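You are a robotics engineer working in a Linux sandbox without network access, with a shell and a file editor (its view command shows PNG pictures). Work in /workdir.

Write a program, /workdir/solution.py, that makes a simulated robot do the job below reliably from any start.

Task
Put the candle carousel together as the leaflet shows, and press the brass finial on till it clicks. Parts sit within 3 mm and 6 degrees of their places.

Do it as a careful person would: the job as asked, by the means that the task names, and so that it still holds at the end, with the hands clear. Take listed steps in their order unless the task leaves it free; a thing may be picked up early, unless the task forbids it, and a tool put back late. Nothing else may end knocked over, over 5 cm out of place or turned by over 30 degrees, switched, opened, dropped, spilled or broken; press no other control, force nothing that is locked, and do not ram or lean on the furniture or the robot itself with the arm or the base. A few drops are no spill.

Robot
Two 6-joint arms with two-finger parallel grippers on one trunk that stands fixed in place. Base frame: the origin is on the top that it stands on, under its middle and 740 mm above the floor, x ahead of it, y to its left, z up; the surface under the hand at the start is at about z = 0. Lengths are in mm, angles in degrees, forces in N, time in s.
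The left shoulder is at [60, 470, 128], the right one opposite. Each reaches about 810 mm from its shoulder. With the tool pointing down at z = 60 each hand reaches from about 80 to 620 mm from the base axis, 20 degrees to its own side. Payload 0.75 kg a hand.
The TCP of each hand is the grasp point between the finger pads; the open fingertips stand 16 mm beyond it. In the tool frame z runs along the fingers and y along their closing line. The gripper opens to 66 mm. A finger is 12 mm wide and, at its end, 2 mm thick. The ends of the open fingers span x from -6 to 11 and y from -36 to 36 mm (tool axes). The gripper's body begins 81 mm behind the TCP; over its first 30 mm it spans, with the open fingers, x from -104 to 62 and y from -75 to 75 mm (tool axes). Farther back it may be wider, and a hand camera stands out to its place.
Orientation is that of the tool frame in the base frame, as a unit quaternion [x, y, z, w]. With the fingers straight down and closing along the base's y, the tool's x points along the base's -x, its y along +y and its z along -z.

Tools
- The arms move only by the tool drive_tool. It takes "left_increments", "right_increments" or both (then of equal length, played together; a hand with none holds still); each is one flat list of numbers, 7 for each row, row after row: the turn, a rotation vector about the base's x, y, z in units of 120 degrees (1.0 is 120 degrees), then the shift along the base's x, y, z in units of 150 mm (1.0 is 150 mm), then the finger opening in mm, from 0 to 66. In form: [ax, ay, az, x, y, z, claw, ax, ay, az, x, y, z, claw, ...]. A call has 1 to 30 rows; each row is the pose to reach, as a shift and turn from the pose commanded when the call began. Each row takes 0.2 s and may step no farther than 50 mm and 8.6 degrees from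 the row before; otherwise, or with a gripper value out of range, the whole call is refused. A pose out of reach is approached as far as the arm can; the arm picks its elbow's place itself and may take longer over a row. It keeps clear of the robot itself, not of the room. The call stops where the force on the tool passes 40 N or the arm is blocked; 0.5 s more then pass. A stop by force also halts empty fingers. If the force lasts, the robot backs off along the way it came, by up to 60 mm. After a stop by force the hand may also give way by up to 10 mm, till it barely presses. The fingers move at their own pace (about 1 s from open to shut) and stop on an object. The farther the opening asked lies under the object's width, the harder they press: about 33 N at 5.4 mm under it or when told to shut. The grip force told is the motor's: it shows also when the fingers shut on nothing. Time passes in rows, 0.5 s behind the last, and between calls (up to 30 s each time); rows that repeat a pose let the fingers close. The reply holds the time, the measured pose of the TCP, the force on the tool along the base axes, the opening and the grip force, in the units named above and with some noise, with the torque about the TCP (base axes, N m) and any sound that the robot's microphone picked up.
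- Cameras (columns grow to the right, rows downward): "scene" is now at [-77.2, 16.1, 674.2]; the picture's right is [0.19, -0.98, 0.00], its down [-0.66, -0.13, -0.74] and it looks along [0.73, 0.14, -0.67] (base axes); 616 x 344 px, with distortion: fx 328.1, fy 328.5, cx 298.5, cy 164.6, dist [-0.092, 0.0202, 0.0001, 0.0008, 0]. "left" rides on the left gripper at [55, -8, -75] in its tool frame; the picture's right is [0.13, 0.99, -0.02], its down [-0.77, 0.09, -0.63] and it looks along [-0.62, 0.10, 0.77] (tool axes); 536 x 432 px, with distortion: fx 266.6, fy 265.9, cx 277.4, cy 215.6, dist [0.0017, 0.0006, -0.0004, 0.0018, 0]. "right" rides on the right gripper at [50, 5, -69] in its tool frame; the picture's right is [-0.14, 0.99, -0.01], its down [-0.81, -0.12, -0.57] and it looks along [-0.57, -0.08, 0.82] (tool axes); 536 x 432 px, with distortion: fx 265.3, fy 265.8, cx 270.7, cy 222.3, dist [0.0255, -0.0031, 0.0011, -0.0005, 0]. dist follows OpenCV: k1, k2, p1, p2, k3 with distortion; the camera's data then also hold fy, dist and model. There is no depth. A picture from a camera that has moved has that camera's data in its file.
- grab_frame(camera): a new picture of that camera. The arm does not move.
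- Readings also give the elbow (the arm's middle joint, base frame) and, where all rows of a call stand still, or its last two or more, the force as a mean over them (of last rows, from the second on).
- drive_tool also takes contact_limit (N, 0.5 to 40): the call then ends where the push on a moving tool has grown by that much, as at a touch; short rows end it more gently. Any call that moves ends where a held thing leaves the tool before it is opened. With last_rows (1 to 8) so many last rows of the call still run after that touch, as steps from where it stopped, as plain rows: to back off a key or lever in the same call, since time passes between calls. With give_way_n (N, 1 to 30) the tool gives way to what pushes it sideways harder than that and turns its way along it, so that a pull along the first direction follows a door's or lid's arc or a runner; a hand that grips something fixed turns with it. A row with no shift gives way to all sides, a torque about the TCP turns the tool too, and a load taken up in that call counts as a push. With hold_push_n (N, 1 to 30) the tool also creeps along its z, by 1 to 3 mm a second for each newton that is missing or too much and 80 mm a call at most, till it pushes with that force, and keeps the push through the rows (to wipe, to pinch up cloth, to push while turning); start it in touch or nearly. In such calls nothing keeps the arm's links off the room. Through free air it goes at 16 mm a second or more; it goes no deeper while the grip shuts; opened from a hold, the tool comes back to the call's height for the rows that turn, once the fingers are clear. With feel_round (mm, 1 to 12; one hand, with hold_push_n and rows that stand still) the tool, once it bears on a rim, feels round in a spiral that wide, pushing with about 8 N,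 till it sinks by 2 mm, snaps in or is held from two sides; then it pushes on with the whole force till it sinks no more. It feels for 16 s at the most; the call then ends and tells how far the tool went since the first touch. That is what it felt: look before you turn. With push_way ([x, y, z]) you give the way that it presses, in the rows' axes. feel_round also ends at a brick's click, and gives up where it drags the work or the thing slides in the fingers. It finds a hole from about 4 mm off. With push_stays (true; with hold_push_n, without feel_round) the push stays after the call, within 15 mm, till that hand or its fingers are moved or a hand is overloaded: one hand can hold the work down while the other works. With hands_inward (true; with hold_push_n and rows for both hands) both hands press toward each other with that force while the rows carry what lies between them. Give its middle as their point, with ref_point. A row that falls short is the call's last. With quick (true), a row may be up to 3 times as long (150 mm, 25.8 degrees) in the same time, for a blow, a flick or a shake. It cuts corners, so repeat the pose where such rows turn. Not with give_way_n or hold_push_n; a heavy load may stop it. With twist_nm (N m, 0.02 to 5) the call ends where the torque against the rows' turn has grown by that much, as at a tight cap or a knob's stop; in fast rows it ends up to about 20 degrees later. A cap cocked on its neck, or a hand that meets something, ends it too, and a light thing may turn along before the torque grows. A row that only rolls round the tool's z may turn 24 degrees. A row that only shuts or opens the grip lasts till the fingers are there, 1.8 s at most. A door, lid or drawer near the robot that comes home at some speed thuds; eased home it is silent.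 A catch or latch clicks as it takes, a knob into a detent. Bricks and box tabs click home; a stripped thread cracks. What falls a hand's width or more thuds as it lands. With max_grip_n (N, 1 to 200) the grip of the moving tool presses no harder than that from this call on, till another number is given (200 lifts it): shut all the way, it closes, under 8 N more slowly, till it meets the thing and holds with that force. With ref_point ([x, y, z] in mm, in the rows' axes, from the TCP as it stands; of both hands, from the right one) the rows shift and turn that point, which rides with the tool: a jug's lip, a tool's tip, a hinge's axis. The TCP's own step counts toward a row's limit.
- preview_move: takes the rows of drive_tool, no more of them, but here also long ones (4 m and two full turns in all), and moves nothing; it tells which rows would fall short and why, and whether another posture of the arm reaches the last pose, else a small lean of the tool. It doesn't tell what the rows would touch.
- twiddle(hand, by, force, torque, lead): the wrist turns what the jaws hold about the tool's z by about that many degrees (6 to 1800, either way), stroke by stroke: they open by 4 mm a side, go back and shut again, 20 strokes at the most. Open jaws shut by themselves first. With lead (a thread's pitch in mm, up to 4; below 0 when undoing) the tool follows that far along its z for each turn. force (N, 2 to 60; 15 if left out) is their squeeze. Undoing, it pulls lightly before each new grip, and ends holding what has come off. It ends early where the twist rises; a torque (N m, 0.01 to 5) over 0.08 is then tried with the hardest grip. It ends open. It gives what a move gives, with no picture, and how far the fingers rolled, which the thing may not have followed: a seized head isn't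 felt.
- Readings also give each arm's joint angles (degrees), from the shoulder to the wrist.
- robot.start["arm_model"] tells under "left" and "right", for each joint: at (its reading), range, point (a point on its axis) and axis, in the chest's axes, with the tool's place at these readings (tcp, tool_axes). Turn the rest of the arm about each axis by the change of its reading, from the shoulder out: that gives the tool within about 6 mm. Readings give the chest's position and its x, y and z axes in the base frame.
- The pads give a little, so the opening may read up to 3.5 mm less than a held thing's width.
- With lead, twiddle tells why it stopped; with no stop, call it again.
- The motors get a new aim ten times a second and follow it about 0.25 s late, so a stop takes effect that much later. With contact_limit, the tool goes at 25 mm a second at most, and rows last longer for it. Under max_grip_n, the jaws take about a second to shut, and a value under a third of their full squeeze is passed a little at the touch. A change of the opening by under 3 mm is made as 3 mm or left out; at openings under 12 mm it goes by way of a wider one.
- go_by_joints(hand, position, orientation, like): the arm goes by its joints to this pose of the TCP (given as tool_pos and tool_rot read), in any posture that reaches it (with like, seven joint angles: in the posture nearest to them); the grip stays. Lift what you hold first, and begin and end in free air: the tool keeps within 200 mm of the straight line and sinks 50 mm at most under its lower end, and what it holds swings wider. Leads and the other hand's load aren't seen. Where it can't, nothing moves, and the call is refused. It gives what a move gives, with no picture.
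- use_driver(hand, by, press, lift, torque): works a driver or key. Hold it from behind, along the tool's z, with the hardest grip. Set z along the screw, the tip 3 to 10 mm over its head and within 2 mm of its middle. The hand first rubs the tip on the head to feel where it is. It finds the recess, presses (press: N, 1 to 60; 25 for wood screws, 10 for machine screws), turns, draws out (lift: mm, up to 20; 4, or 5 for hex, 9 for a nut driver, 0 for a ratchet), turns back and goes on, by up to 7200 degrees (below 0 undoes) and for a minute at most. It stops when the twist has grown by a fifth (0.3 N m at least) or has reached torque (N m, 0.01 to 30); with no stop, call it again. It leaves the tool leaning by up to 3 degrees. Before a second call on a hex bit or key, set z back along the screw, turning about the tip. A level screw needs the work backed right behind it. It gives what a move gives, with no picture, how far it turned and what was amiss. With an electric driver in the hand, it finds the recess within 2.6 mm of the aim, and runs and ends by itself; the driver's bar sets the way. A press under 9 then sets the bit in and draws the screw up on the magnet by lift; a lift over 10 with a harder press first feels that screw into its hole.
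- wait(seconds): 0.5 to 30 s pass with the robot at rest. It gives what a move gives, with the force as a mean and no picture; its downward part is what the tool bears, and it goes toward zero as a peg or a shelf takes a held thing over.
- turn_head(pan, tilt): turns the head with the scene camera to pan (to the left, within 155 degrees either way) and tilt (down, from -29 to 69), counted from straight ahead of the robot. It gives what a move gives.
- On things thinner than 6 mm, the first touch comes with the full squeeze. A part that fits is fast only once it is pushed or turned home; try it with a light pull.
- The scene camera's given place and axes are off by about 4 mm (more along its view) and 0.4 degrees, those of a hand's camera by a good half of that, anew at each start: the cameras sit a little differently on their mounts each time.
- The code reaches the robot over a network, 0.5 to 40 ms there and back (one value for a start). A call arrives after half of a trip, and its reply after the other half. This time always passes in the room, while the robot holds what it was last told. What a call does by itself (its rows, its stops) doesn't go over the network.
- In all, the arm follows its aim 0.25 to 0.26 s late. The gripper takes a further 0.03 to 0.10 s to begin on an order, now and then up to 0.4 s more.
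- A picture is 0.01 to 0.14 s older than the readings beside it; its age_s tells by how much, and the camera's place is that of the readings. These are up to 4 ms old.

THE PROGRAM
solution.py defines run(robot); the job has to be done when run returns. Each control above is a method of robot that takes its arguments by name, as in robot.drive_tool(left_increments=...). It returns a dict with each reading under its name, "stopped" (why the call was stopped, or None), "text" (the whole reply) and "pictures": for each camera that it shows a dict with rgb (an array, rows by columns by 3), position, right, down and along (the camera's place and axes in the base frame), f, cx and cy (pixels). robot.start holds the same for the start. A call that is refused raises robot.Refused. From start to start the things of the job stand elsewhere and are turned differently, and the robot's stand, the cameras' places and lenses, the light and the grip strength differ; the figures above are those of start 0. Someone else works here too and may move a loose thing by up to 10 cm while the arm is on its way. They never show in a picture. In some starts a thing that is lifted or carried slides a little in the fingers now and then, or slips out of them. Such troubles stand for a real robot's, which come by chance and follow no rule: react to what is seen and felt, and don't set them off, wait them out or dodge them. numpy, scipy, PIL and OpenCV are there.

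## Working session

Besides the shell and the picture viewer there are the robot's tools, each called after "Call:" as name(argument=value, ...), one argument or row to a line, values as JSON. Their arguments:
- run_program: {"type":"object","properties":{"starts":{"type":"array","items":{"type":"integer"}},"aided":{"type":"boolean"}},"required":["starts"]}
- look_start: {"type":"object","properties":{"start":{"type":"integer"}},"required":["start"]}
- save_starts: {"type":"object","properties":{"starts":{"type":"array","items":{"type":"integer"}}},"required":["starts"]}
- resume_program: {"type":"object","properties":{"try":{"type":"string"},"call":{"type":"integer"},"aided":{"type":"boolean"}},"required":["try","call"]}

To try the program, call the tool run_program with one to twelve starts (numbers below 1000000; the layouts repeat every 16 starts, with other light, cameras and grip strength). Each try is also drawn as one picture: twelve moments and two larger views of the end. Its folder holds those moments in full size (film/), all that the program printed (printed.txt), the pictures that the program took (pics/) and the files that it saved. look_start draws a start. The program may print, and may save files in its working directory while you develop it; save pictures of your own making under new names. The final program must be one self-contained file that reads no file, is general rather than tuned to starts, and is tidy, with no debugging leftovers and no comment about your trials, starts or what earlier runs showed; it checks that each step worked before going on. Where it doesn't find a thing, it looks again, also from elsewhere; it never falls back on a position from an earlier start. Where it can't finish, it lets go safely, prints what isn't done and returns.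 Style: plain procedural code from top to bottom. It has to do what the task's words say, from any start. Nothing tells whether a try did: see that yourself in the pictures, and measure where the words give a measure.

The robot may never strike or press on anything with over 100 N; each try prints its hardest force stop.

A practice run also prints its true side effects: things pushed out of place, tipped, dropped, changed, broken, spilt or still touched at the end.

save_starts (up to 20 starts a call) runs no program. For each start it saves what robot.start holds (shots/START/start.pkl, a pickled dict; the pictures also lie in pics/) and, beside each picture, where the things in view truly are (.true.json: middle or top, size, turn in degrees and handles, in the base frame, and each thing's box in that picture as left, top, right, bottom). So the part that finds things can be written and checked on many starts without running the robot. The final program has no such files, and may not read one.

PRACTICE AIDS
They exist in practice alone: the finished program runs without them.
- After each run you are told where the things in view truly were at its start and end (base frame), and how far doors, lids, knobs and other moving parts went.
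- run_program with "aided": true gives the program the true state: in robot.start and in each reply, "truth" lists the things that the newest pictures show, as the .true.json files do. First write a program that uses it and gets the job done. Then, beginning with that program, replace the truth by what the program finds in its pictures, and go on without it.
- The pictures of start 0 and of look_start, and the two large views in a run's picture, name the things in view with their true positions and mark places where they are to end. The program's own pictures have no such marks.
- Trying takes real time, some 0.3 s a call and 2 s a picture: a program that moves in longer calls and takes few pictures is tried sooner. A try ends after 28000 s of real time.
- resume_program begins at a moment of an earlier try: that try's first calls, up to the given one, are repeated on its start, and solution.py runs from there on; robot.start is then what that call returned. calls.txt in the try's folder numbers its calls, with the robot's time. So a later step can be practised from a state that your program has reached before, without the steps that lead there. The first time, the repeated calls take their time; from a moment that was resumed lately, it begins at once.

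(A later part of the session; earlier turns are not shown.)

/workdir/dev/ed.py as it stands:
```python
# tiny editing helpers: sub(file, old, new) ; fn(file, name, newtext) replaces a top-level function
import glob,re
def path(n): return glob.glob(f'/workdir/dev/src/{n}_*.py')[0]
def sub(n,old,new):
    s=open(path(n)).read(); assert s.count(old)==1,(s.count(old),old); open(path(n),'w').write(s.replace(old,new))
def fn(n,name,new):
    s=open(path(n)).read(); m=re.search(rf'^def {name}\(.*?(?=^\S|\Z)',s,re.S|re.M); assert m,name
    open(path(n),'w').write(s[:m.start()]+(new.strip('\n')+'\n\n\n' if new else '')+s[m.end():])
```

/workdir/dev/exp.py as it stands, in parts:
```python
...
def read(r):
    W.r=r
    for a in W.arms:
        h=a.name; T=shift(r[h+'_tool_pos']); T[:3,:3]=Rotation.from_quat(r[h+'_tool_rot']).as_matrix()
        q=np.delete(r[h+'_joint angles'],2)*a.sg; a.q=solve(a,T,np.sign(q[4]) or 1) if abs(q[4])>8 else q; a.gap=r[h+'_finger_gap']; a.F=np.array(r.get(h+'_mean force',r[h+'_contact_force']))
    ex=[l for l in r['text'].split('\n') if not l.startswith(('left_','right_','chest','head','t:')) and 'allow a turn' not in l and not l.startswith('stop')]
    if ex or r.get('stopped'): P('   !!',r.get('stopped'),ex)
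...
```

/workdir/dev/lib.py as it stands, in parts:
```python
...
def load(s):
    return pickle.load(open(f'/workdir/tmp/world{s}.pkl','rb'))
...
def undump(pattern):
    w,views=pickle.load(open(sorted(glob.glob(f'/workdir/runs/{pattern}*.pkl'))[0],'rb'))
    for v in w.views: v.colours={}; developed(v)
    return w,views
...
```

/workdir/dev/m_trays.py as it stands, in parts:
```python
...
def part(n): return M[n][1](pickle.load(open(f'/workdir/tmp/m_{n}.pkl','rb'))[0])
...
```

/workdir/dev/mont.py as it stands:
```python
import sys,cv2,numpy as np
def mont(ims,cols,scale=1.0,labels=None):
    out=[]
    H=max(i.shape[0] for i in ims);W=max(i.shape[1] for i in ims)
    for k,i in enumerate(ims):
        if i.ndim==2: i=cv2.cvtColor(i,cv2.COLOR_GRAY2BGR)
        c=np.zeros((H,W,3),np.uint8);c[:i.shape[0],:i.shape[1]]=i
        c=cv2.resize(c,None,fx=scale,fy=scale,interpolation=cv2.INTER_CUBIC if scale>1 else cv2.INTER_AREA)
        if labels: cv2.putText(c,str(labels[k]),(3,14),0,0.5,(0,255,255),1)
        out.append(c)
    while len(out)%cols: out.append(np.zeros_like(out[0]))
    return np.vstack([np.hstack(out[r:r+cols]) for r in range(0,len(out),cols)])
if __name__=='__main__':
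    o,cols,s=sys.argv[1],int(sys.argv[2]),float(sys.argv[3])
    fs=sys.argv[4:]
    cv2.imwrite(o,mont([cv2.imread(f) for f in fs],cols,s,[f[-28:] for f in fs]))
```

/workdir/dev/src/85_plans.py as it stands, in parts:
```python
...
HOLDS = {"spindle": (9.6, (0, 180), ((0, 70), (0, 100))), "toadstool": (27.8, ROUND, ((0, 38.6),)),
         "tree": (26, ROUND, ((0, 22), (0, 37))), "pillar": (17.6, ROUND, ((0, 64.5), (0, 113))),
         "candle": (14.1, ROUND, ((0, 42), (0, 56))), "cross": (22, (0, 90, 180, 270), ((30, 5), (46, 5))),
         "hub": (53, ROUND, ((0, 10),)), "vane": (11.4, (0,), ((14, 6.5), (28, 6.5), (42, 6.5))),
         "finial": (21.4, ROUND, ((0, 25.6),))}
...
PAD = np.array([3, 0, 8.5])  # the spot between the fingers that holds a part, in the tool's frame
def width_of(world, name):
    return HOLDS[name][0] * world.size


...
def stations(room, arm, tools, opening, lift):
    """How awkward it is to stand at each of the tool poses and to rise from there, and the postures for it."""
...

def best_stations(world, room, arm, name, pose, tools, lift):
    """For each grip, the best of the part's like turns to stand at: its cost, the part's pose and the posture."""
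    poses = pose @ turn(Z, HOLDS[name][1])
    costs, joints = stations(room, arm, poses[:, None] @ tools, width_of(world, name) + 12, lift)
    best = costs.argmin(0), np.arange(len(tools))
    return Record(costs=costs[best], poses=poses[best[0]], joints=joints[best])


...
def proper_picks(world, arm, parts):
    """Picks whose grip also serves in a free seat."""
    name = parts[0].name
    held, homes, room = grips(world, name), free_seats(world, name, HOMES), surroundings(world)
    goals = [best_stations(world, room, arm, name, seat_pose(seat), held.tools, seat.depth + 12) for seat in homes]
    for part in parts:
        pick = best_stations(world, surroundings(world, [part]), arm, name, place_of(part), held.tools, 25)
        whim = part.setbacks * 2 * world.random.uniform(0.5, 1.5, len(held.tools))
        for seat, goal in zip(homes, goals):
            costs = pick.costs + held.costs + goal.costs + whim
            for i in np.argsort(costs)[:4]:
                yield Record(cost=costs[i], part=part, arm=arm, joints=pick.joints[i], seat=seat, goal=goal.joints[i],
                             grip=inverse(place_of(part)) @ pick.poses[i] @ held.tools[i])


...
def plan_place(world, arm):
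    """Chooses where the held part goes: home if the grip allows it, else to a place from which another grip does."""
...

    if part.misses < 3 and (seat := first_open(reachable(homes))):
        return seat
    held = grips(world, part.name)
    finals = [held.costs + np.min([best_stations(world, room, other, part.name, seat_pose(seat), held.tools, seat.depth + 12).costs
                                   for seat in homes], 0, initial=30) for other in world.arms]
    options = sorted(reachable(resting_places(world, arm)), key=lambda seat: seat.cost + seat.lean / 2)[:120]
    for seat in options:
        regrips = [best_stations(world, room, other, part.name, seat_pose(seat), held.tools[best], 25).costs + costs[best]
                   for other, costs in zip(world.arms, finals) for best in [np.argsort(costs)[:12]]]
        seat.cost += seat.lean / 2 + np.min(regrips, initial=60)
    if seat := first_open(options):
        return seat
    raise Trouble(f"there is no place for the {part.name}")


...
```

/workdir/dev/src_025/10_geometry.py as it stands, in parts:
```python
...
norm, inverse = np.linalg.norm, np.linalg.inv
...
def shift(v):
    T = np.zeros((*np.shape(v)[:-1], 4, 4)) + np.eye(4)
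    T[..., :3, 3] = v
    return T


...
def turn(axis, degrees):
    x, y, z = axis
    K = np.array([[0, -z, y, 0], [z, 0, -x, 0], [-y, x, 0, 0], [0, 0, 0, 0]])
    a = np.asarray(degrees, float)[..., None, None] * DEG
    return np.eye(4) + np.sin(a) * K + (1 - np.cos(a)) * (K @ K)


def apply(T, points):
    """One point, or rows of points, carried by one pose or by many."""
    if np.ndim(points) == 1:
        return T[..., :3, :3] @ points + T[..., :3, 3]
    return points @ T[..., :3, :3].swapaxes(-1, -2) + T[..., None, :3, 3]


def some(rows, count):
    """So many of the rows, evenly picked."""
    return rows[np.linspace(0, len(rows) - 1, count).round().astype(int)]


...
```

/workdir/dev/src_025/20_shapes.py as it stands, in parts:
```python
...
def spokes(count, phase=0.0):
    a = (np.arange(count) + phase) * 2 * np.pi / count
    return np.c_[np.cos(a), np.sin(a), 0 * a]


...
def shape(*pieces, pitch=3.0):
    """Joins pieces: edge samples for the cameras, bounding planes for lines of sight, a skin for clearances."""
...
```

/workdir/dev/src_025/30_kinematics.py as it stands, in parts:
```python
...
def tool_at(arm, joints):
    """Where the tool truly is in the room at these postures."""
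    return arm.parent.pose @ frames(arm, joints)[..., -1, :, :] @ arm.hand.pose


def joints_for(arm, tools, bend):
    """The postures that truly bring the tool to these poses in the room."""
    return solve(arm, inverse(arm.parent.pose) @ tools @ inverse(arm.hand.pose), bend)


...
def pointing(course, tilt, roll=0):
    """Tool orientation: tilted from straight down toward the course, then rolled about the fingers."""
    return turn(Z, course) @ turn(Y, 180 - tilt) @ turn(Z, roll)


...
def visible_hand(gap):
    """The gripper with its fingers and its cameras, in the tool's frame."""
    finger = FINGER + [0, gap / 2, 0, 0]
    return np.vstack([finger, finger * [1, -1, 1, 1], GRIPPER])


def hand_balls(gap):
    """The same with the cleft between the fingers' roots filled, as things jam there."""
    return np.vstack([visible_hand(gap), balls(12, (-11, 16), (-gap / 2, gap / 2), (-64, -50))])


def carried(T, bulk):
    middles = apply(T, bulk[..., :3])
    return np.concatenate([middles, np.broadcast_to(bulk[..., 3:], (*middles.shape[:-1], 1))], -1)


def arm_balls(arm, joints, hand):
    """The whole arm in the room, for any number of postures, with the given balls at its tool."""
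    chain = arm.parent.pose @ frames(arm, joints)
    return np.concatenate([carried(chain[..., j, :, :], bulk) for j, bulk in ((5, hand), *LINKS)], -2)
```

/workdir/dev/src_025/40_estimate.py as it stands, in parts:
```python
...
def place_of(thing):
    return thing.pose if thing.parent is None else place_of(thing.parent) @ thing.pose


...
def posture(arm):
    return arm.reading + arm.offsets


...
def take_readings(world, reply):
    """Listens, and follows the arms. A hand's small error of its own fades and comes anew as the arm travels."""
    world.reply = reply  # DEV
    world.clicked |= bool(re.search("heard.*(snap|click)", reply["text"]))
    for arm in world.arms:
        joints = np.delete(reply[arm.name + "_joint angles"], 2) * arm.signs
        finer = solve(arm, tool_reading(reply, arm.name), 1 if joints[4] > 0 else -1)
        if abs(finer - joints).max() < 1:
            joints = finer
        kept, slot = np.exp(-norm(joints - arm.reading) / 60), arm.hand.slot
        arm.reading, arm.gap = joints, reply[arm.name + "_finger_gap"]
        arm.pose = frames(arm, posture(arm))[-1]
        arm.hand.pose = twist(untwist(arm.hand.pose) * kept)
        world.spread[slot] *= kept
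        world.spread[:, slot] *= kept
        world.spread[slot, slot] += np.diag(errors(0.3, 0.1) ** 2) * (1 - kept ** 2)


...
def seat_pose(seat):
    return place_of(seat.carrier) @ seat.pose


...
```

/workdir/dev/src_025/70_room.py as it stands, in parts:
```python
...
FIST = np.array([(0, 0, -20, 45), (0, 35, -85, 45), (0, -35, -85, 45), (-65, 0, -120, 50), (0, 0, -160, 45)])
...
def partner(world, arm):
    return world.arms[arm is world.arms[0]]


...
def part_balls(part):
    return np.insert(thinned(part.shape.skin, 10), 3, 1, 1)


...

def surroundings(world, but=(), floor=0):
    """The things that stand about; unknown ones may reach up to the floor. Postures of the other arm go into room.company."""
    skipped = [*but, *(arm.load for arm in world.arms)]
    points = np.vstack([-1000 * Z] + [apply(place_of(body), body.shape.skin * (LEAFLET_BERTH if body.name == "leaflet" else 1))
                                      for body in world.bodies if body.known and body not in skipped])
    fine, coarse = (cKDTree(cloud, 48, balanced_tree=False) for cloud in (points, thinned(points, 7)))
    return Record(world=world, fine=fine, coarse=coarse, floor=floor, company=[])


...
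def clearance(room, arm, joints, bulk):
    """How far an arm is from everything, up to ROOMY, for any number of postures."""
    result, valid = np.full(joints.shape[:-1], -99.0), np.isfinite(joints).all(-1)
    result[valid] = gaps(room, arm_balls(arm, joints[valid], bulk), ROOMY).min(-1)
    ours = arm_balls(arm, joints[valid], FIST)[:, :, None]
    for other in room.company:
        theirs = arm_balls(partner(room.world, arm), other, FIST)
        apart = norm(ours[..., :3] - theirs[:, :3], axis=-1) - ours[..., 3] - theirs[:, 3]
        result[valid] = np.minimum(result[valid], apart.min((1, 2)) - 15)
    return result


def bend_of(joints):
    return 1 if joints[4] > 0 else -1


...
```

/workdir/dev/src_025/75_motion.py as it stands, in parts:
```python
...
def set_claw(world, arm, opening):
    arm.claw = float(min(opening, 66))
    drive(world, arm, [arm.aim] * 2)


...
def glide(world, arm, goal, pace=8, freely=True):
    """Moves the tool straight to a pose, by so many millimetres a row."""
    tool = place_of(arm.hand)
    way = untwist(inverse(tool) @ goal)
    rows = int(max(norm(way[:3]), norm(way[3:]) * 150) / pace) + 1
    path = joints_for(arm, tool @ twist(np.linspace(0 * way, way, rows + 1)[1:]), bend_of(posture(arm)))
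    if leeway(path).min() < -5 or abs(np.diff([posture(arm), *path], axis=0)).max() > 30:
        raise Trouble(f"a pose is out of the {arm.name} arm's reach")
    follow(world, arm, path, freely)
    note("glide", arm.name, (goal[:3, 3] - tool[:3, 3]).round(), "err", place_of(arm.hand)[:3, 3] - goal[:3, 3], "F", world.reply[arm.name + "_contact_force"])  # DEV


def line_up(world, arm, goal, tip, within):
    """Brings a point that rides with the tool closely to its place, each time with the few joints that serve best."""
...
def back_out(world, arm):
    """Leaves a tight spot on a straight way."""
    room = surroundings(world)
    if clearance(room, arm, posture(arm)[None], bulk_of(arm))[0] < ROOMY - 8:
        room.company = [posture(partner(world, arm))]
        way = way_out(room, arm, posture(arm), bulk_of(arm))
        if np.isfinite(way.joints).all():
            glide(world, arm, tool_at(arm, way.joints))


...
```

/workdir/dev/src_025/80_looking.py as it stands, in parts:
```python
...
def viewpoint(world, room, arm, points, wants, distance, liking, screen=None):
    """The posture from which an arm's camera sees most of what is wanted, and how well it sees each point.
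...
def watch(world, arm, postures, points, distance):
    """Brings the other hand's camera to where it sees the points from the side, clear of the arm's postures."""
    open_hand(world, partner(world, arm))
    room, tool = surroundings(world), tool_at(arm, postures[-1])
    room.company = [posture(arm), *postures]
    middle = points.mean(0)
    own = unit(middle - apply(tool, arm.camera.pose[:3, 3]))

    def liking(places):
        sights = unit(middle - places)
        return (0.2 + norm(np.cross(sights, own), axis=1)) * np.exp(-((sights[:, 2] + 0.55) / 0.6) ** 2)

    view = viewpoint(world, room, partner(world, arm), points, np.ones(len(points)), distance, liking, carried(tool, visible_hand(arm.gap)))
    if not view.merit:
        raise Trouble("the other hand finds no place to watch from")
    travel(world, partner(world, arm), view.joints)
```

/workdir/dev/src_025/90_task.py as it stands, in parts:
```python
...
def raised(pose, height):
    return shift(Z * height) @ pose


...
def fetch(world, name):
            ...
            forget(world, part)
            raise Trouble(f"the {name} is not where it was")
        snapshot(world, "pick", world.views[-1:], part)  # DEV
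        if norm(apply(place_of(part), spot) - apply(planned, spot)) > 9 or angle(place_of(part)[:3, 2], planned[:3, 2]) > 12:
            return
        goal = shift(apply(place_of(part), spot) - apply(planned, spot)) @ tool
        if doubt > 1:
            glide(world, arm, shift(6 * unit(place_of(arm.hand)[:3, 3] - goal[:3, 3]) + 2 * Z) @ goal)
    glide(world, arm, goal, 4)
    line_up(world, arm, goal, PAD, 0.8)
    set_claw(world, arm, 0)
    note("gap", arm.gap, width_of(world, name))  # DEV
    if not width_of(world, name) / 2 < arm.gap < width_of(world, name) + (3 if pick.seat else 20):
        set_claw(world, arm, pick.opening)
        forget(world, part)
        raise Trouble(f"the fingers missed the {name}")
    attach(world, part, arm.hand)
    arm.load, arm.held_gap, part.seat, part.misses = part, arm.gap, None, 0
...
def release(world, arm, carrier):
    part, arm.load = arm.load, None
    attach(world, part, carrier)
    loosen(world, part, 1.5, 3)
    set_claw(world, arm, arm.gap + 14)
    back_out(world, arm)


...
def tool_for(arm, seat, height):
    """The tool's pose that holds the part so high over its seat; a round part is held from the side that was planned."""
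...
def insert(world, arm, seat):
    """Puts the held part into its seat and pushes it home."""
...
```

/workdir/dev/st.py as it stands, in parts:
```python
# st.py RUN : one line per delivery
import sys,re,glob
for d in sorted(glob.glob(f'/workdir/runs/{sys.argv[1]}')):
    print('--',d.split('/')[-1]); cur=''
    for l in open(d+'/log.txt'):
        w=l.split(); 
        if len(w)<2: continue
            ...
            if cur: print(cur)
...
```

```bash
cd /workdir && cat > dev/rl.py <<'E'
import pickle,glob
def replies(run):
    f=open(glob.glob(f'/workdir/runs/{run}')[0]+'/replies.pkl','rb'); R=[None]
    while True:
        try: R.append(pickle.load(f))
        except EOFError: return R
def picfiles(run):
    """call number -> picture file"""
    d=glob.glob(f'/workdir/runs/{run}')[0]; R=replies(run)
    P=sorted((p for p in glob.glob(d+'/pics/*.png') if '/000_' not in p),key=lambda p:int(p.split('/')[-1].split('_')[0]))
    return dict(zip([i for i,e in enumerate(R) if e and e[0]=='grab_frame'],P))
E
(python3 dev/replay.py 025_start137 800 > tmp/r137.txt 2>&1 &) ; ls runs/025_start137/*.pkl | head -40; cat dev/src/25_parts.py; sed -n '/^def hand_balls/,$p' dev/src/30_kinematics.py; grep -n "GRIPPER\|FINGER" dev/src/30_kinematics.py
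```

```text
runs/025_start137/motion.pkl
runs/025_start137/replies.pkl
runs/025_start137/snaps.pkl
runs/025_start137/world_0055_survey.pkl
runs/025_start137/world_0196_trouble.pkl
runs/025_start137/world_0210_survey.pkl
runs/025_start137/world_0353_trouble.pkl
runs/025_start137/world_0366_survey.pkl
runs/025_start137/world_0382_survey.pkl
runs/025_start137/world_0436_trouble.pkl
runs/025_start137/world_0448_survey.pkl
runs/025_start137/world_0661_trouble.pkl
runs/025_start137/world_0673_survey.pkl
runs/025_start137/world_0728_survey.pkl
runs/025_start137/world_0745_trouble.pkl
runs/025_start137/world_0756_survey.pkl
runs/025_start137/world_0763_trouble.pkl
runs/025_start137/world_0775_survey.pkl
runs/025_start137/world_0794_trouble.pkl
runs/025_start137/world_0811_survey.pkl
runs/025_start137/world_0886_trouble.pkl
runs/025_start137/world_0900_survey.pkl
runs/025_start137/world_0932_trouble.pkl
runs/025_start137/world_0946_survey.pkl
runs/025_start137/world_0983_trouble.pkl
runs/025_start137/world_0997_survey.pkl
runs/025_start137/world_1026_trouble.pkl
runs/025_start137/world_1041_survey.pkl
runs/025_start137/world_1072_trouble.pkl
runs/025_start137/world_1084_survey.pkl
runs/025_start137/world_1100_trouble.pkl
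runs/025_start137/world_1104_end.pkl
# ---------------------------------------------------------------- the things of the job, at their nominal size

def base_shape():
    cup = [(12.9, 24), (12.9, 26.2), (9.5, 28.2), (9.5, 37.1), (10.5, 39.2)]
    return shape(lathe([(102, 0), (105, 3), (105, 11), (101.9, 11.2), (101.9, 24)], WALNUT),
                 lathe([(11.9, 24), (11.9, 26.2)], BRASS), lathe([(4, 26.2), (4, 40), (2.7, 44.1)], GREY),
                 *(lathe(cup, BRASS, at) for at in spokes(4) * 86.1),
                 *(hole(8.27, at + Z * 39.2) for at in spokes(4) * 86.1),
                 *(hole(5.38, at + Z * 24) for at in spokes(4, 0.5) * 66.55))


def spindle_shape():
    return shape(lathe([(47, 0), (47, 11.6)], WHITE), lathe([(10.8, 11.6), (10.8, 21.7), (4.8, 29.7)], WOOD),
                 lathe([(4.8, 29.7), (4.8, 124), (3.35, 124), (3.35, 150.5), (1.5, 152)], BRASS),
                 hole(4.3, X * 30.5 + Z * 11.6), hole(4.3, Z * 11.6 - X * 30.5), hole(4.2, 0 * Z, -Z))


def toadstool_shape():
    return shape(lathe([(3.45, 0), (4.05, 1), (4.05, 9.4), (9.2, 9.4), (9.2, 15), (7.3, 37)], WHITE),
                 lathe([(13.9, 37), (13.9, 40.2), (12.6, 43.7), (8.9, 49.2), (1.3, 53)], ORANGE))


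def tree_shape():
    return shape(lathe([(3.3, 0), (4, 1), (4, 9.5), (8, 9.5), (8, 12.6), (4.1, 13.8), (4.1, 19.5)], WOOD),
                 lathe([(13, 19.5), (13, 22.4), (8.2, 35.6), (10.5, 35.6), (5.2, 49.7), (7.5, 49.7), (0.7, 70)], GREEN))


def pillar_shape():
    half = [(3.7, 0), (5, 1.8), (5, 12), (8.95, 12), (8.95, 20.1), (7, 23), (8.45, 27.7), (6.6, 35.7)]
    return shape(lathe([*half, (8.7, 64.5), *((r, 129 - z) for r, z in half[::-1])], WOOD))


def candle_shape():
    return shape(lathe([(6, 0), (7.05, 1.2), (7.05, 63.1), (3.1, 70.5)], RED))


def cross_shape():
    end = [(75.7, -11), (79, -7.7), (79, 7.7), (75.7, 11)]
    return shape(*(prism(end + [(-x, -y) for x, y in end], 0, 7.7, RED, turn(Z, a)) for a in (0, 90)),
                 *(hole(radius, at + Z * z, facing) for z, facing in ((0, -Z), (7.7, Z))
                   for radius, at in zip((6.2, 5.8, 5.8, 5.8, 5.8), (0 * Z, *spokes(4) * 66.55))))


def hub_shape():
    faces = (shift(Z * 15.7), turn(X, 180))
    return shape(lathe([(26.5, 0), (26.5, 15.7)], RED), hole(3.7, Z * 15.7), hole(3.7, 0 * Z, -Z),
                 *(square_hole(3.37, face @ turn(Z, a) @ shift(X * 17.7)) for face in faces for a in range(0, 360, 60)))


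def vane_shape():
    side = [(52.5, 7.7), (73.9, 23.1), (82, 24.2), (94, 23), (99.7, 15.5)]
    return shape(box((-4.3, 53.9), (-5.72, 5.72), (0, 11.55), WOOD), box((-2.84, 2.84), (-2.84, 2.84), (-14.1, 0), WOOD),
                 prism([(x, -y) for x, y in side] + side[::-1], -1.16, 1.16, WOOD, shift(Z * 5.6) @ turn(X, 29.2)))


def finial_shape():
    return shape(lathe([(9.3, 0), (9.3, 8.3), (5.9, 15.2), (9.3, 19.4), (10.7, 25.6), (9.35, 31.2), (5.3, 35.2),
                        (1, 37.2)], BRASS), hole(4, 0 * Z, -Z))


def tray_shape(xs, ys, *fittings):
    rims = [box(span, ys, (8.3, 12), WOOD) for span in ((xs[0], xs[0] + 4), (xs[1] - 4, xs[1]))]
    rims += [box(xs, span, (8.3, 12), WOOD) for span in ((ys[0], ys[0] + 4), (ys[1] - 4, ys[1]))]
    return shape(box(xs, ys, (0, 8), WOOD), *rims, *fittings, pitch=4)


def pillar_tray_shape():
    return tray_shape((-34, 269), (-39.3, 219.5), *(box((x - 12, x + 12), (-26, 206), (8.3, 21), WOOD) for x in (0, 65)),
                      *(box((130, 250), (y - 3.8, y + 3.8), (8.3, 18), WOOD) for y in (122, 182)))


def vane_tray_shape():
    return tray_shape((-129.5, 171.5), (-91.7, 165),
                      *(box((x + a, x + b), (-83.5, 83.5), (8.3, 25.8), WOOD)
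                        for x in (0, 145) for a, b in ((-10, 10), (-51.7, -44.2))),
                      *(box((x - 12, x + 12), (123, 147), (8.3, 18), WOOD) for x in (-95, -30)))


def leaflet_shape():
    return shape(box((-189, 0), (-211, 211), (0, 2), WHITE), box((-3, 0), (-211, 211), (2, 300), WHITE, turn(Y, -30)),
                 *(prism([(-182, 2), (-4, 2), (-126, 211)], -1, 1, WHITE, shift(Y * y) @ turn(X, 90))
                   for y in (-125, 125)), pitch=10)


def fingers_shape():
    """The outline of the wide open fingers, as the hand's own camera sees it."""
    pieces, facing = [], unit([0.6, 0, -0.8])
    for side in (1, -1):
        a, b, c, d, e = corners = np.array([(-21.49, 38.58, -40), (-1.26, 32.87, 15.61), (8.61, 32.87, 15.61),
                                            (8.61, 35.1, 15.61), (14.66, 48.78, -15)]) * [1, side, 1]
        edges = [line(*ends, facing, facing, outward, CREASE, GREY)
                 for ends, outward in (((a, b), -Y * side), ((b, c), -Y * side), ((d, e), X))]
        pieces.append((np.vstack(edges), [((corners + corners.mean(0)) / 2, GREY)]))
    return shape(*pieces)


SHAPES = {"base": base_shape, "pillar tray": pillar_tray_shape, "vane tray": vane_tray_shape, "leaflet": leaflet_shape,
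          "spindle": spindle_shape, "toadstool": toadstool_shape, "tree": tree_shape, "pillar": pillar_shape,
          "candle": candle_shape, "cross": cross_shape, "hub": hub_shape, "vane": vane_shape, "finial": finial_shape,
          "fingers": fingers_shape}
FIXED_SIZE = ("leaflet", "fingers")
FURNITURE = ("base", "pillar tray", "vane tray", "leaflet")
STEPS = (("spindle", 1), ("tree", 1), ("toadstool", 1), ("pillar", 4), ("candle", 4), ("cross", 1), ("hub", 1),
         ("vane", 6), ("finial", 1))

# The ways in which things can rest; parts are laid down in the first.
RESTS = {name: turn(Y, tilts) for name, tilts in (
    ("spindle", (0, 107)), ("toadstool", (81, 0, 152)), ("tree", (100, 0)), ("pillar", (90, 0)), ("candle", (90, 0)),
    ("hub", (0, 90)), ("finial", (87, 0)), *((name, (0,)) for name in ("cross", *FURNITURE)))}
RESTS["vane"] = turn(Y, (10, 0, -15, 0, 0, -6)) @ turn(X, (-29, 0, -20, 165, 134, -72))

# Where each part belongs: what carries it, its poses there, and how far it slides in.
CUPS = spokes(4) * 86.1 + Z * 26.2
FIGURE_HOLES = ("spindle", shift([(30.5, 0, 2.2), (-30.5, 0, 2.2)]), 9.4)
HOMES = {"spindle": ("base", shift([Z * 26.2]), 17.9), "toadstool": FIGURE_HOLES, "tree": FIGURE_HOLES,
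         "pillar": ("base", shift(spokes(4, 0.5) * 66.55 + Z * 12), 12),
         "candle": ("base", shift(CUPS), 13),
         "cross": ("base", shift([Z * 129]) @ turn(Z, 45), 49.2), "hub": ("spindle", shift([Z * 124]), 28),
         "vane": ("hub", turn(Z, range(0, 360, 60)) @ shift([17.7, 0, 15.7]), 14.1),
         "finial": ("spindle", shift([Z * 140]), 12)}
LOCKED_BY = {"spindle": "cross", "pillar": "cross", "cross": "hub", "hub": "finial"}
FIGURE_BLOCKS = ("vane tray", shift([(-95, 135, 8.6), (-30, 135, 8.6)]), 9.4)
RACKS = {"toadstool": FIGURE_BLOCKS, "tree": FIGURE_BLOCKS,
         "pillar": ("pillar tray", shift([(0, 60 * k, 9) for k in range(4)]), 12),
         "candle": ("pillar tray", shift([(65, 60 * k, 8) for k in range(4)]), 13),
         "vane": ("vane tray", shift([(x, 62 * k, 26) for x in (0, 145) for k in (-1, 0, 1)]) @ turn(Z, 180), 14.1)}


def hand_balls(gap):
    """The same with the cleft between the fingers' roots filled, as things jam there."""
    return np.vstack([visible_hand(gap), balls(12, (-11, 16), (-gap / 2, gap / 2), (-64, -50))])


def carried(T, bulk):
    middles = apply(T, bulk[..., :3])
    return np.concatenate([middles, np.broadcast_to(bulk[..., 3:], (*middles.shape[:-1], 1))], -1)


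def arm_balls(arm, joints, hand):
    """The whole arm in the room, for any number of postures, with the given balls at its tool."""
    chain = arm.parent.pose @ frames(arm, joints)
    return np.concatenate([carried(chain[..., j, :, :], bulk) for j, bulk in ((5, hand), *LINKS)], -2)


82:FINGER = finger_balls()
83:GRIPPER = np.vstack([balls(13, (-9, 12), (-66, 66), (-89, -89)), balls(12.5, (30, 51), (0, 0), (-84, -84)),
93:    finger = FINGER + [0, gap / 2, 0, 0]
94:    return np.vstack([finger, finger * [1, -1, 1, 1], GRIPPER])
```

```bash
cd /workdir && python3 dev/st.py '025_start140' | tail -16; grep -n DROP runs/025_start140/log.txt
```

```text
#1815 candle r t89
#1834 TROUBLE a move stopped short: stopped in row 1 (right hand): the
#1847 candle r t92
#1851 TROUBLE the candle is not where it was
#1863 candle r t88 >table(396,-442) no
#1893 candle r t92 >table(525,-442) no
#1923 candle r t80 >table(297,-336) no
#1940 candle r t42 >table(280,-357) no
#1971 candle r t98
#1975 candle r t93 >table(557,-422) no
#1995 candle r t87 >table(637,-472) no
#2025 candle r t89 >table(283,-399) no
#2055 candle r t84
#2076 TROUBLE a move stopped short: stopped in row 1 (right hand): the
#2090 candle r t94
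#2093 TROUBLE the candle is not where it was
629:#458 DROP candle [ 409. -103.  121.]
718:#490 DROP candle [ 408. -112.  293.]
```

```bash
cd /workdir && python3 dev/st.py '025_start140' | head -42 | tail -34 | cut -c1-110; sed -n 66,96p dev/src/30_kinematics.py
```

```text
#395 pillar r t30 >base(500,2) L13 e-3.2 E-2.9 s0.4 OK
#443 candle r t18 >base(378,-62)
#460 TROUBLE the candle slipped out of the fingers
#472 candle r t18 >base(378,-62)
#492 TROUBLE the candle slipped out of the fingers
#504 candle r t18 >base(378,-62) L4 e-3.3 E-3.6 s0.4 OK
#539 candle r t30 >base(496,-58) L13 e-0.8 e-0.8 e-1.4 L13 e0.5 e-1.2 e-5.3 E-5.1 s3.9 s2.8 s0.4 OK
#615 TURN base 62.96 [-5. -0.] 11.78 [('left', array([-35.,  50.,  50.
#638 candle r t100 >table(282,-500) no
#656 candle r t75 >table(397,-490) no
#674 candle r t87 >table(509,-415) no
#690 candle r t94 >table(299,-484) no
#707 candle r t90 >table(341,-444) no
#724 candle r t91 >table(465,-472) no
#741 candle r t91 >table(283,-299) no
#757 candle r t94 >table(253,-499) no
#787 candle r t72 >table(388,-460) no
#819 candle r t99 >table(577,-440) no
#840 candle r t97 >table(308,-403) no
#860 candle r t91 >table(351,-397) no
#879 candle r t91 >table(386,-436) no
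#895 candle r t74 >table(422,-480) no
#915 candle r t92 >base(353,-24) L10 e-3.7 E-3.7 s1.0 s0.7 OK
#962 TURN base 45.50 [-3.  0.] 16.15 [('left', array([-44.,  26.,  92.
#982 candle r t88 >table(268,-373) no
#1000 candle r t88 >table(599,-471) no
#1016 candle r t87 >table(327,-400) no
#1033 candle r t103
#1040 TROUBLE a move stopped short: stopped in row 1 (right hand): the
#1054 candle r t83
#1057 TROUBLE the candle is not where it was
#1069 candle r t91 >table(301,-300) no
#1087 candle r t92 >table(491,-450) no
#1106 candle r t86 >table(250,-495) no
    """Balls whose middles fill the given spans."""
    ticks = [np.linspace(a, b, int(np.ceil((b - a) / radius)) + 1) for a, b in (xs, ys, zs)]
    return np.array([(*middle, radius) for middle in product(*ticks)])


def finger_balls():
    """One finger, with its pad's tip at y = 0."""
    layers = []
    for z in (14.3, 12, 9, 5.5, 1, -4, -10, -17, -25, -35, -46, -62):
        low, high, inner, outer = (np.interp(-z, (-15.6, 15, 30, 46, 60), side) for side in (
            (-2, -13.5, -19.5, -26, -21), (9.5, 17, 22, 32, 24), (0, 3.1, 4.6, 6, 6), (2, 17, 24, 28, 28)))
        r = (outer - inner) / 2
        layers.append(balls(r * 1.1, (low + r, high - r), (inner + r * 1.1,) * 2, (z, z)))
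    return np.vstack(layers)


FINGER = finger_balls()
GRIPPER = np.vstack([balls(13, (-9, 12), (-66, 66), (-89, -89)), balls(12.5, (30, 51), (0, 0), (-84, -84)),
                     balls(20, (-45, -2), (0, 0), (-117, -117)), balls(25, (-94, -72), (-4, 4), (-122, -116)),
                     balls(36, (0, 0), (0, 0), (-170, -150))])
LINKS = ((1, np.array([(*(UPPER_ARM * share + Y * y), 27) for share in np.linspace(0.3, 1, 8) for y in (-31, 0, 31)])),
         (2, np.vstack([[(0, side * np.interp(z, (45, 200), (33, 5)), z, 28) for z in range(30, 200, 30) for side in (-1, 1)],
                        balls(32, (18, 18), (0, 0), (30, 180)), balls(38, (0, 0), (0, 0), (200, 300))])))


def visible_hand(gap):
    """The gripper with its fingers and its cameras, in the tool's frame."""
    finger = FINGER + [0, gap / 2, 0, 0]
    return np.vstack([finger, finger * [1, -1, 1, 1], GRIPPER])
```

```bash
cd /workdir && cat tmp/t_plan.py; cat tmp/r137.txt; sed -n 1,62p dev/src/30_kinematics.py
```

```text
import sys; sys.path.insert(0,'dev')
from lib import *
from multiprocessing import Pool
DX=float(os.environ.get('DX',0))
def job(s):
    w=fresh(s); o=f'{s}:'; t0=time.time(); w.bodies[0].pose=shift(X*DX)@w.bodies[0].pose
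    for name,n in STEPS:
        o+=f' |{name[:3]}'
        for it in range(2*n+8):
            if all(p.seat for p in named(w,name)): break
            try:
                if plan:=plan_preparation(w,name):
                    b=plan.body; p0=place_of(b); b.pose=inverse(place_of(b.parent))@plan.sweep[-1]@p0; a=heading(plan.sweep[-1][:3,0]); c=sum(x.cost for x in plan.ways)
                    if b.name=='hub': b.pose=b.pose@turn(Z,-10*np.sign(a)); o+=' H'
                    else: o+=f' B{a:.0f}/{norm((place_of(b)-p0)[:3,3]):.0f}'
                    if c>4: o+=f'[{c:.0f}]'
                    continue
                p=plan_pick(w,name); a=p.arm; part=p.part; a.reading=p.joints; a.pose=frames(a,p.joints)[-1]; a.load=part; a.gap=width_of(w,name); part.parent=a.hand; part.pose=inverse(p.grip); part.seat=None
                o+=f' {a.name[0]}{angle(p.grip[:3,2],-Z):.0f}'+('f' if p.grip[2,0]>0.01 else '')+(f"[{c:.0f}]" if (c:=p.cost)>6 else "")
                q=plan_place(w,a); part.parent=q.carrier; part.pose=q.pose
                if q.depth: part.seat=q
                else: o+=f">t{q.lean:.0f}"
                c=q.cost
                if c>3: o+=f'({c:.0f})'
                a.load=None
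            except Trouble as e:
                o+=f' !!{e}'
                for a in w.arms:
                    if a.load: a.load.known=False; a.load=None
                break
    return o+f' {time.time()-t0:.0f}s'
for r in Pool(2).imap(job,[int(a) for a in sys.argv[1:]] or range(16)): print(r,flush=True)
drops candle candle vane
Looking again, as the other hand finds no place to watch from.
differs 197 position
differs 197 orientation
differs 197 like
DIVERGED 198 drive_tool go_by_joints
# ---------------------------------------------------------------- the arms' kinematics

SHOULDERS = {"left": np.array([60.0, 470, 128]), "right": np.array([60.0, -470, 128])}
UPPER_ARM, FOREARM, HAND = np.array([59.55, 0, 300]), 300.0, 199.8
JOINTS = ((0 * Z, Z), (0 * Z, Y), (UPPER_ARM, Y), (FOREARM * Z, Z), (0 * Z, Y), (HAND * Z, Z))
LOWEST, HIGHEST = np.array([-110, -70, 27, -163, -93, -163]), np.array([110, 64, 160, 163, 115, 163])


def frames(arm, joints):
    """The frames behind the six joints; the last one is the tool's. Takes any number of postures."""
    joints = np.asarray(joints, float)
    T, chain = shift(SHOULDERS[arm.name]), []
    for j, (reach, axis) in enumerate(JOINTS):
        T = T @ shift(reach) @ turn(axis, joints[..., j])
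        chain.append(T)
    return np.stack(chain, -3)


def solve(arm, tool, bend=1):
    """Joint angles for tool poses, with the wrist bent to the given side; NaN where out of reach."""
    R = tool[..., :3, :3]
    x, y, z = np.moveaxis(tool[..., :3, 3] - R[..., 2] * HAND - SHOULDERS[arm.name], -1, 0)
    upper, crank = norm(UPPER_ARM), np.arctan2(UPPER_ARM[0], UPPER_ARM[2])
    cosine = (x * x + y * y + z * z - upper ** 2 - FOREARM ** 2) / (2 * upper * FOREARM)
    elbow = np.arccos(np.where(abs(cosine) <= 1, cosine, np.nan))
    lean = np.arctan2(np.hypot(x, y), z) - np.arctan2(FOREARM * np.sin(elbow), upper + FOREARM * cosine)
    joints = np.stack([np.arctan2(y, x), lean - crank, elbow + crank, 0 * x, 0 * x, 0 * x], -1) / DEG
    M = frames(arm, joints)[..., 2, :3, :3].swapaxes(-1, -2) @ R
    joints[..., 3] = np.arctan2(bend * M[..., 1, 2], bend * M[..., 0, 2]) / DEG
    joints[..., 4] = bend * np.arccos(np.clip(M[..., 2, 2], -1, 1)) / DEG
    joints[..., 5] = np.arctan2(bend * M[..., 2, 1], -bend * M[..., 2, 0]) / DEG
    return joints


def tool_at(arm, joints):
    """Where the tool truly is in the room at these postures."""
    return arm.parent.pose @ frames(arm, joints)[..., -1, :, :] @ arm.hand.pose


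def joints_for(arm, tools, bend):
    """The postures that truly bring the tool to these poses in the room."""
    return solve(arm, inverse(arm.parent.pose) @ tools @ inverse(arm.hand.pose), bend)


def levers(arm, joints, point):
    """How a point on the hand shifts and turns with each joint, per radian."""
    chain = frames(arm, joints)
    axes = np.einsum("...jab,jb->...ja", chain[..., :3, :3], [axis for _, axis in JOINTS])
    return np.concatenate([np.cross(axes, point[..., None, :] - chain[..., :3, 3]), axes], -1).swapaxes(-1, -2)


def leeway(joints):
    """How far postures are from the joints' ends and from a straight wrist, in degrees."""
    room = np.minimum(np.minimum(joints - LOWEST, HIGHEST - joints).min(-1), abs(joints[..., 4]) - 12)
    return np.nan_to_num(room, nan=-99)


def pointing(course, tilt, roll=0):
    """Tool orientation: tilted from straight down toward the course, then rolled about the fingers."""
    return turn(Z, course) @ turn(Y, 180 - tilt) @ turn(Z, roll)
```

```bash
cd /workdir && cat > tmp/t20.py <<'E'
import sys; sys.path.insert(0,'dev')
from lib import *
import lib
lib.open_hand=lambda *a:None
def trav(w,a,j,floor=0):
    cam=tool_at(a,j)@a.camera.pose; print('  watcher',j.round(),cam[:3,3].round(),'dist',norm(cam[:3,3]-P.mean(0)).round())
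lib.travel=trav
vp=lib.viewpoint
def v2(*a,**k):
    r=vp(*a,**k); print('  merit',r.merit); return r
lib.viewpoint=v2
for pat in sys.argv[1:]:
    w,_=undump(pat); a=[a for a in w.arms if a.load][0]; part=a.load
    seat=plan_place(w,a); print(pat,part.name,seat_pose(seat)[:3,3].round(),seat.cost)
    hover = joints_for(a, tool_for(a, seat, seat.depth + 5), bend_of(seat.joints))
    P=points = apply(seat_pose(seat) @ shift(Z * (seat.depth + 5)), np.vstack([some(part.shape.skin, 30), spokes(30) * 9]))
    for d in (170,170,170,230,230,300,300):
        t=time.time()
        try: watch(w, a, [seat.gate.joints, seat.joints, hover], points, d)
        except Trouble as e: print(d,e)
        print('  t',time.time()-t)
E
grep -n "no place to watch" runs/02[345]*/log.txt | cut -c1-80; python3 tmp/t20.py 025_start137/world_0196 025_start137/world_0661 
```

```text
runs/023_start121/log.txt:148:#107 TROUBLE the other hand finds no place to watc
runs/025_start137/log.txt:279:#196 TROUBLE the other hand finds no place to watc
runs/025_start137/log.txt:1184:#661 TROUBLE the other hand finds no place to wat
025_start137/world_0196 pillar [342. 138.   8.] 0.0852359542518874
  merit 0
170 the other hand finds no place to watch from
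  t 1.3225812911987305
  merit 0
170 the other hand finds no place to watch from
  t 1.2644591331481934
  merit 0
170 the other hand finds no place to watch from
  t 1.286853313446045
  merit 8.96131138574991
  watcher [ 32.  48.  42.  52.  75. -96.] [ 539. -105.  168.] dist 332.0
  t 1.2401847839355469
  merit 7.422186378888372
  watcher [ 29.  56.  35.  65.  84. -84.] [ 528. -109.  145.] dist 322.0
  t 1.2051067352294922
  merit 13.02730622091985
  watcher [  29.   47.   42.   39.   89. -131.] [ 563. -140.  174.] dist 374.0
  t 0.7929637432098389
  merit 15.273975380504822
  watcher [ 31.  56.  38.  71.  59. 155.] [605. -46. 208.] dist 355.0
  t 0.7867214679718018
025_start137/world_0661 candle [315.  96.  20.] 0.4990063918156808
  merit 0
170 the other hand finds no place to watch from
  t 1.5130012035369873
  merit 0
170 the other hand finds no place to watch from
  t 1.4486584663391113
  merit 0
170 the other hand finds no place to watch from
  t 1.5149822235107422
  merit 17.055762718460095
  watcher [ 67.  -7. 102.  14.  44.  16.] [ 160. -119.  288.] dist 354.0
  t 1.4263789653778076
  merit 18.6972440437318
  watcher [68.  2. 89.  5. 64. 29.] [ 165. -105.  289.] dist 344.0
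  t 1.4364776611328125
  merit 42.9291225324399
  watcher [68.  7. 81.  0. 68. 14.] [190. -98. 296.] dist 334.0
  t 0.6254830360412598
  merit 38.441146927991085
  watcher [ 76.  -1.  92. -20.  61.  49.] [ 152. -101.  289.] dist 347.0
  t 0.6565208435058594
```

```bash
cd /workdir && cat > tmp/t21.py <<'E'
import sys; sys.path.insert(0,'dev')
from lib import *
from rl import *
rows=[]
for d in sorted(glob.glob('runs/02[345]_start*')):
    R=replies(d[5:]); L=open(d+'/log.txt').read().split('\n')
    sw=[int(l[1:].split()[0]) for l in L if ' swing ' in l and 'REFUSED' not in l]
    F=np.array([[R[i][2][h+'_contact_force'][2] for h in('left','right')] for i in sw if not isinstance(R[i][2],str)])
    # force just before closing
    g=[(int(l[1:].split()[0])) for l in L if re.match(r'#\d+ gap \d',l)]
    G=[]
    for i in g:
        h=list(R[i][1])[0].split('_')[0]; G.append(R[i-1][2][h+'_contact_force'][2])
    print(d[5:],'free',np.percentile(F,[0,1,50,99,99.8,100]).round(1),'picks',np.sort(G)[::-1][:6].round())
E
python3 tmp/t21.py
```

```text
023_start120 free [-11.3  -5.7  -0.6   4.8   6.6   8.1] picks [25.  7.  6.  6.  5.  4.]
023_start121 free [-8.3 -4.8 -0.2  4.3  6.9  7.9] picks [4. 3. 3. 2. 2. 2.]
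023_start122 free [-8.8 -5.7 -0.1  4.9  7.2  9.1] picks [4. 4. 3. 3. 3. 3.]
023_start123 free [-9.7 -5.9 -0.3  4.5  5.9  6.6] picks [9. 3. 3. 2. 2. 2.]
023_start124 free [-9.9 -4.9 -0.5  4.3  4.4  4.6] picks [7. 3. 3. 3. 2. 2.]
023_start125 free [-7.8 -6.1 -0.7  4.5  6.3  6.4] picks [13.  6.  2.  2.  2.  2.]
023_start126 free [-6.9 -4.9 -0.2  5.4  8.1 10. ] picks [2. 2. 2. 2. 1. 1.]
023_start127 free [-7.5 -4.9 -0.6  4.4  5.7  6.6] picks [4. 3. 3. 3. 2. 2.]
024_start128 free [-9.4 -5.8 -1.   4.5  5.3  5.5] picks [10.  3.  3.  3.  2.  2.]
024_start129 free [-8.1 -5.6 -0.2  4.4  5.1  5.4] picks [3. 3. 2. 2. 2. 2.]
024_start130 free [-6.1 -5.8 -0.7  5.2  7.4  8.5] picks [2. 2. 2. 2. 2. 2.]
024_start131 free [-8.  -5.4 -0.7  4.8  6.2  9.1] picks [6. 4. 3. 3. 3. 3.]
024_start132 free [-11.6  -6.3  -0.2   4.8   7.2   7.4] picks [4. 3. 3. 3. 3. 3.]
024_start133 free [-8.1 -6.4  0.1  4.5  5.9  6.1] picks [4. 4. 3. 3. 3. 2.]
024_start134 free [-7.5 -5.2 -0.4  4.2  5.6  6.7] picks [5. 2. 2. 2. 2. 2.]
024_start135 free [-9.4 -5.1 -0.4  4.8  7.1  7.6] picks [8. 3. 3. 3. 3. 2.]
025_start136 free [-9.6 -5.5 -1.   4.6  6.3 10.8] picks [4. 3. 3. 3. 2. 2.]
025_start137 free [-6.7 -5.  -0.   4.3  4.9  5.7] picks [24. 16. 13. 12. 11.  5.]
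025_start138 free [-7.2 -5.4 -0.5  4.9  7.   7.3] picks [33.  4.  4.  4.  3.  3.]
025_start139 free [-6.  -5.2  1.1  4.7  5.1  5.1] picks [-0.]
025_start140 free [-6.3 -4.6 -0.9  4.4  7.4  9.6] picks [32. 28. 27. 18. 16. 15.]
025_start141 free [-7.  -6.2 -1.1  4.3  6.   6.5] picks [3. 3. 3. 3. 2. 2.]
025_start142 free [-7.2 -5.2  0.6  4.6  5.   5.2] picks [ 2. -0.]
025_start143 free [-7.9 -5.2 -0.3  4.1  6.2  6.3] picks [3. 3. 2. 2. 2. 2.]
```

```bash
cd /workdir && cat > tmp/e1.py <<'E'
import sys; sys.path.insert(0,'dev')
from ed import *
# loads count between the arms
sub(70,'''def surroundings(''','''def fist_of(arm):
    """The same in a few balls, to keep the arms apart."""
    return np.vstack([FIST] + ([carried(arm.load.pose, some(part_balls(arm.load), 24))] if arm.load else []))


def surroundings(''')
sub(70,"ours = arm_balls(arm, joints[valid], FIST)[:, :, None]\n    for other in room.company:\n        theirs = arm_balls(partner(room.world, arm), other, FIST)",
"ours, other = arm_balls(arm, joints[valid], fist_of(arm))[:, :, None], partner(room.world, arm)\n    for stance in room.company:\n        theirs = arm_balls(other, stance, fist_of(other))")
# watch from farther off
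sub(80,'''    view = viewpoint(world, room, partner(world, arm), points, np.ones(len(points)), distance, liking, carried(tool, visible_hand(arm.gap)))
    if not view.merit:
''','''    screen = carried(tool, visible_hand(arm.gap))
    for farther in (1, 1.35, 1.8):
        view = viewpoint(world, room, partner(world, arm), points, np.ones(len(points)), distance * farther, liking, screen)
        if view.merit > 0.04 * len(points):
            break
    if not view.merit:
''')
# contact guard
sub(40,'''arm.reading, arm.gap = joints, reply[arm.name + "_finger_gap"]''','''arm.reading, arm.gap, arm.lift = joints, reply[arm.name + "_finger_gap"], reply[arm.name + "_contact_force"][2]''')
sub(75,'''        tool = place_of(arm.hand)
        miss = np.r_''','''        tool = place_of(arm.hand)
        if arm.lift > 9.5:  # it bears on something
            goal = shift(Z * (apply(tool, tip) - apply(goal, tip) + 1.6)) @ goal
        miss = np.r_''')
sub(75,'''    """Leaves a tight spot on a straight way."""
''','''    """Leaves a tight spot on a straight way; fingers that aren't to carry anything open first."""
    if not arm.load and not arm.claw:
        set_claw(world, arm, arm.gap + 14)
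''')
sub(90,'''    set_claw(world, arm, arm.gap + 14)
''','')
sub(90,"    glide(world, arm, goal, 4)\n    line_up(world, arm, goal, PAD, 0.8)","    glide(world, arm, raised(goal, 1), 4)\n    line_up(world, arm, goal, PAD, 0.8)")
# rises
fn(85,'best_stations','''
def best_stations(world, room, arm, name, pose, tools, lift, rises=(0,)):
    """For each grip, the best of the part's like turns to stand at: its cost, the part's pose and the posture.

    A thin part that lies flat is taken as if it lay higher by one of the rises, which keeps the fingertips off the table."""
    rises, yaws = np.array(list(product(rises, HOLDS[name][1]))).T
    poses = shift(np.outer(rises, Z)) @ pose @ turn(Z, yaws)
    costs, joints = stations(room, arm, poses[:, None] @ tools, width_of(world, name) + 12, lift)
    costs += 0.2 * rises[:, None] ** 2
    best = costs.argmin(0), np.arange(len(tools))
    return Record(costs=costs[best], poses=poses[best[0]], joints=joints[best])
''')
sub(85,"arm, name, place_of(part), held.tools, 25)","arm, name, place_of(part), held.tools, 25, RISES)")
sub(85,"seat_pose(seat), held.tools[best], 25).costs","seat_pose(seat), held.tools[best], 25, RISES).costs")
sub(85,'''in the tool's frame

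''','''in the tool's frame
RISES = (0, 3, 4.5)

''')
E
python3 tmp/e1.py; grep -n "def some" -A4 dev/src/*.py; python3 - <<'E'
import sys; sys.path.insert(0,'/workdir/dev')
from lib import *
for t in range(0,75,6):
    for roll in (0,180):
        T=pointing(0,t,roll)@shift(-PAD); b=carried(T,hand_balls(30)); print(t,roll,(b[:,2]-b[:,3]).min().round(1),end=' | ')
    print()
E
```

```text
dev/src/10_geometry.py:68:def some(rows, count):
dev/src/10_geometry.py-69-    """So many of the rows, evenly picked."""
dev/src/10_geometry.py-70-    return rows[np.linspace(0, len(rows) - 1, count).round().astype(int)]
dev/src/10_geometry.py-71-
dev/src/10_geometry.py-72-
0 0 -7.2 | 0 180 -7.2 | 
6 0 -7.7 | 6 180 -7.6 | 
12 0 -8.2 | 12 180 -7.9 | 
18 0 -8.6 | 18 180 -8.2 | 
24 0 -8.9 | 24 180 -8.4 | 
30 0 -9.2 | 30 180 -8.5 | 
36 0 -9.3 | 36 180 -8.6 | 
42 0 -9.4 | 42 180 -8.5 | 
48 0 -9.4 | 48 180 -13.8 | 
54 0 -9.3 | 54 180 -30.3 | 
60 0 -9.1 | 60 180 -46.8 | 
66 0 -18.7 | 66 180 -63.0 | 
72 0 -29.6 | 72 180 -78.8 | 
```

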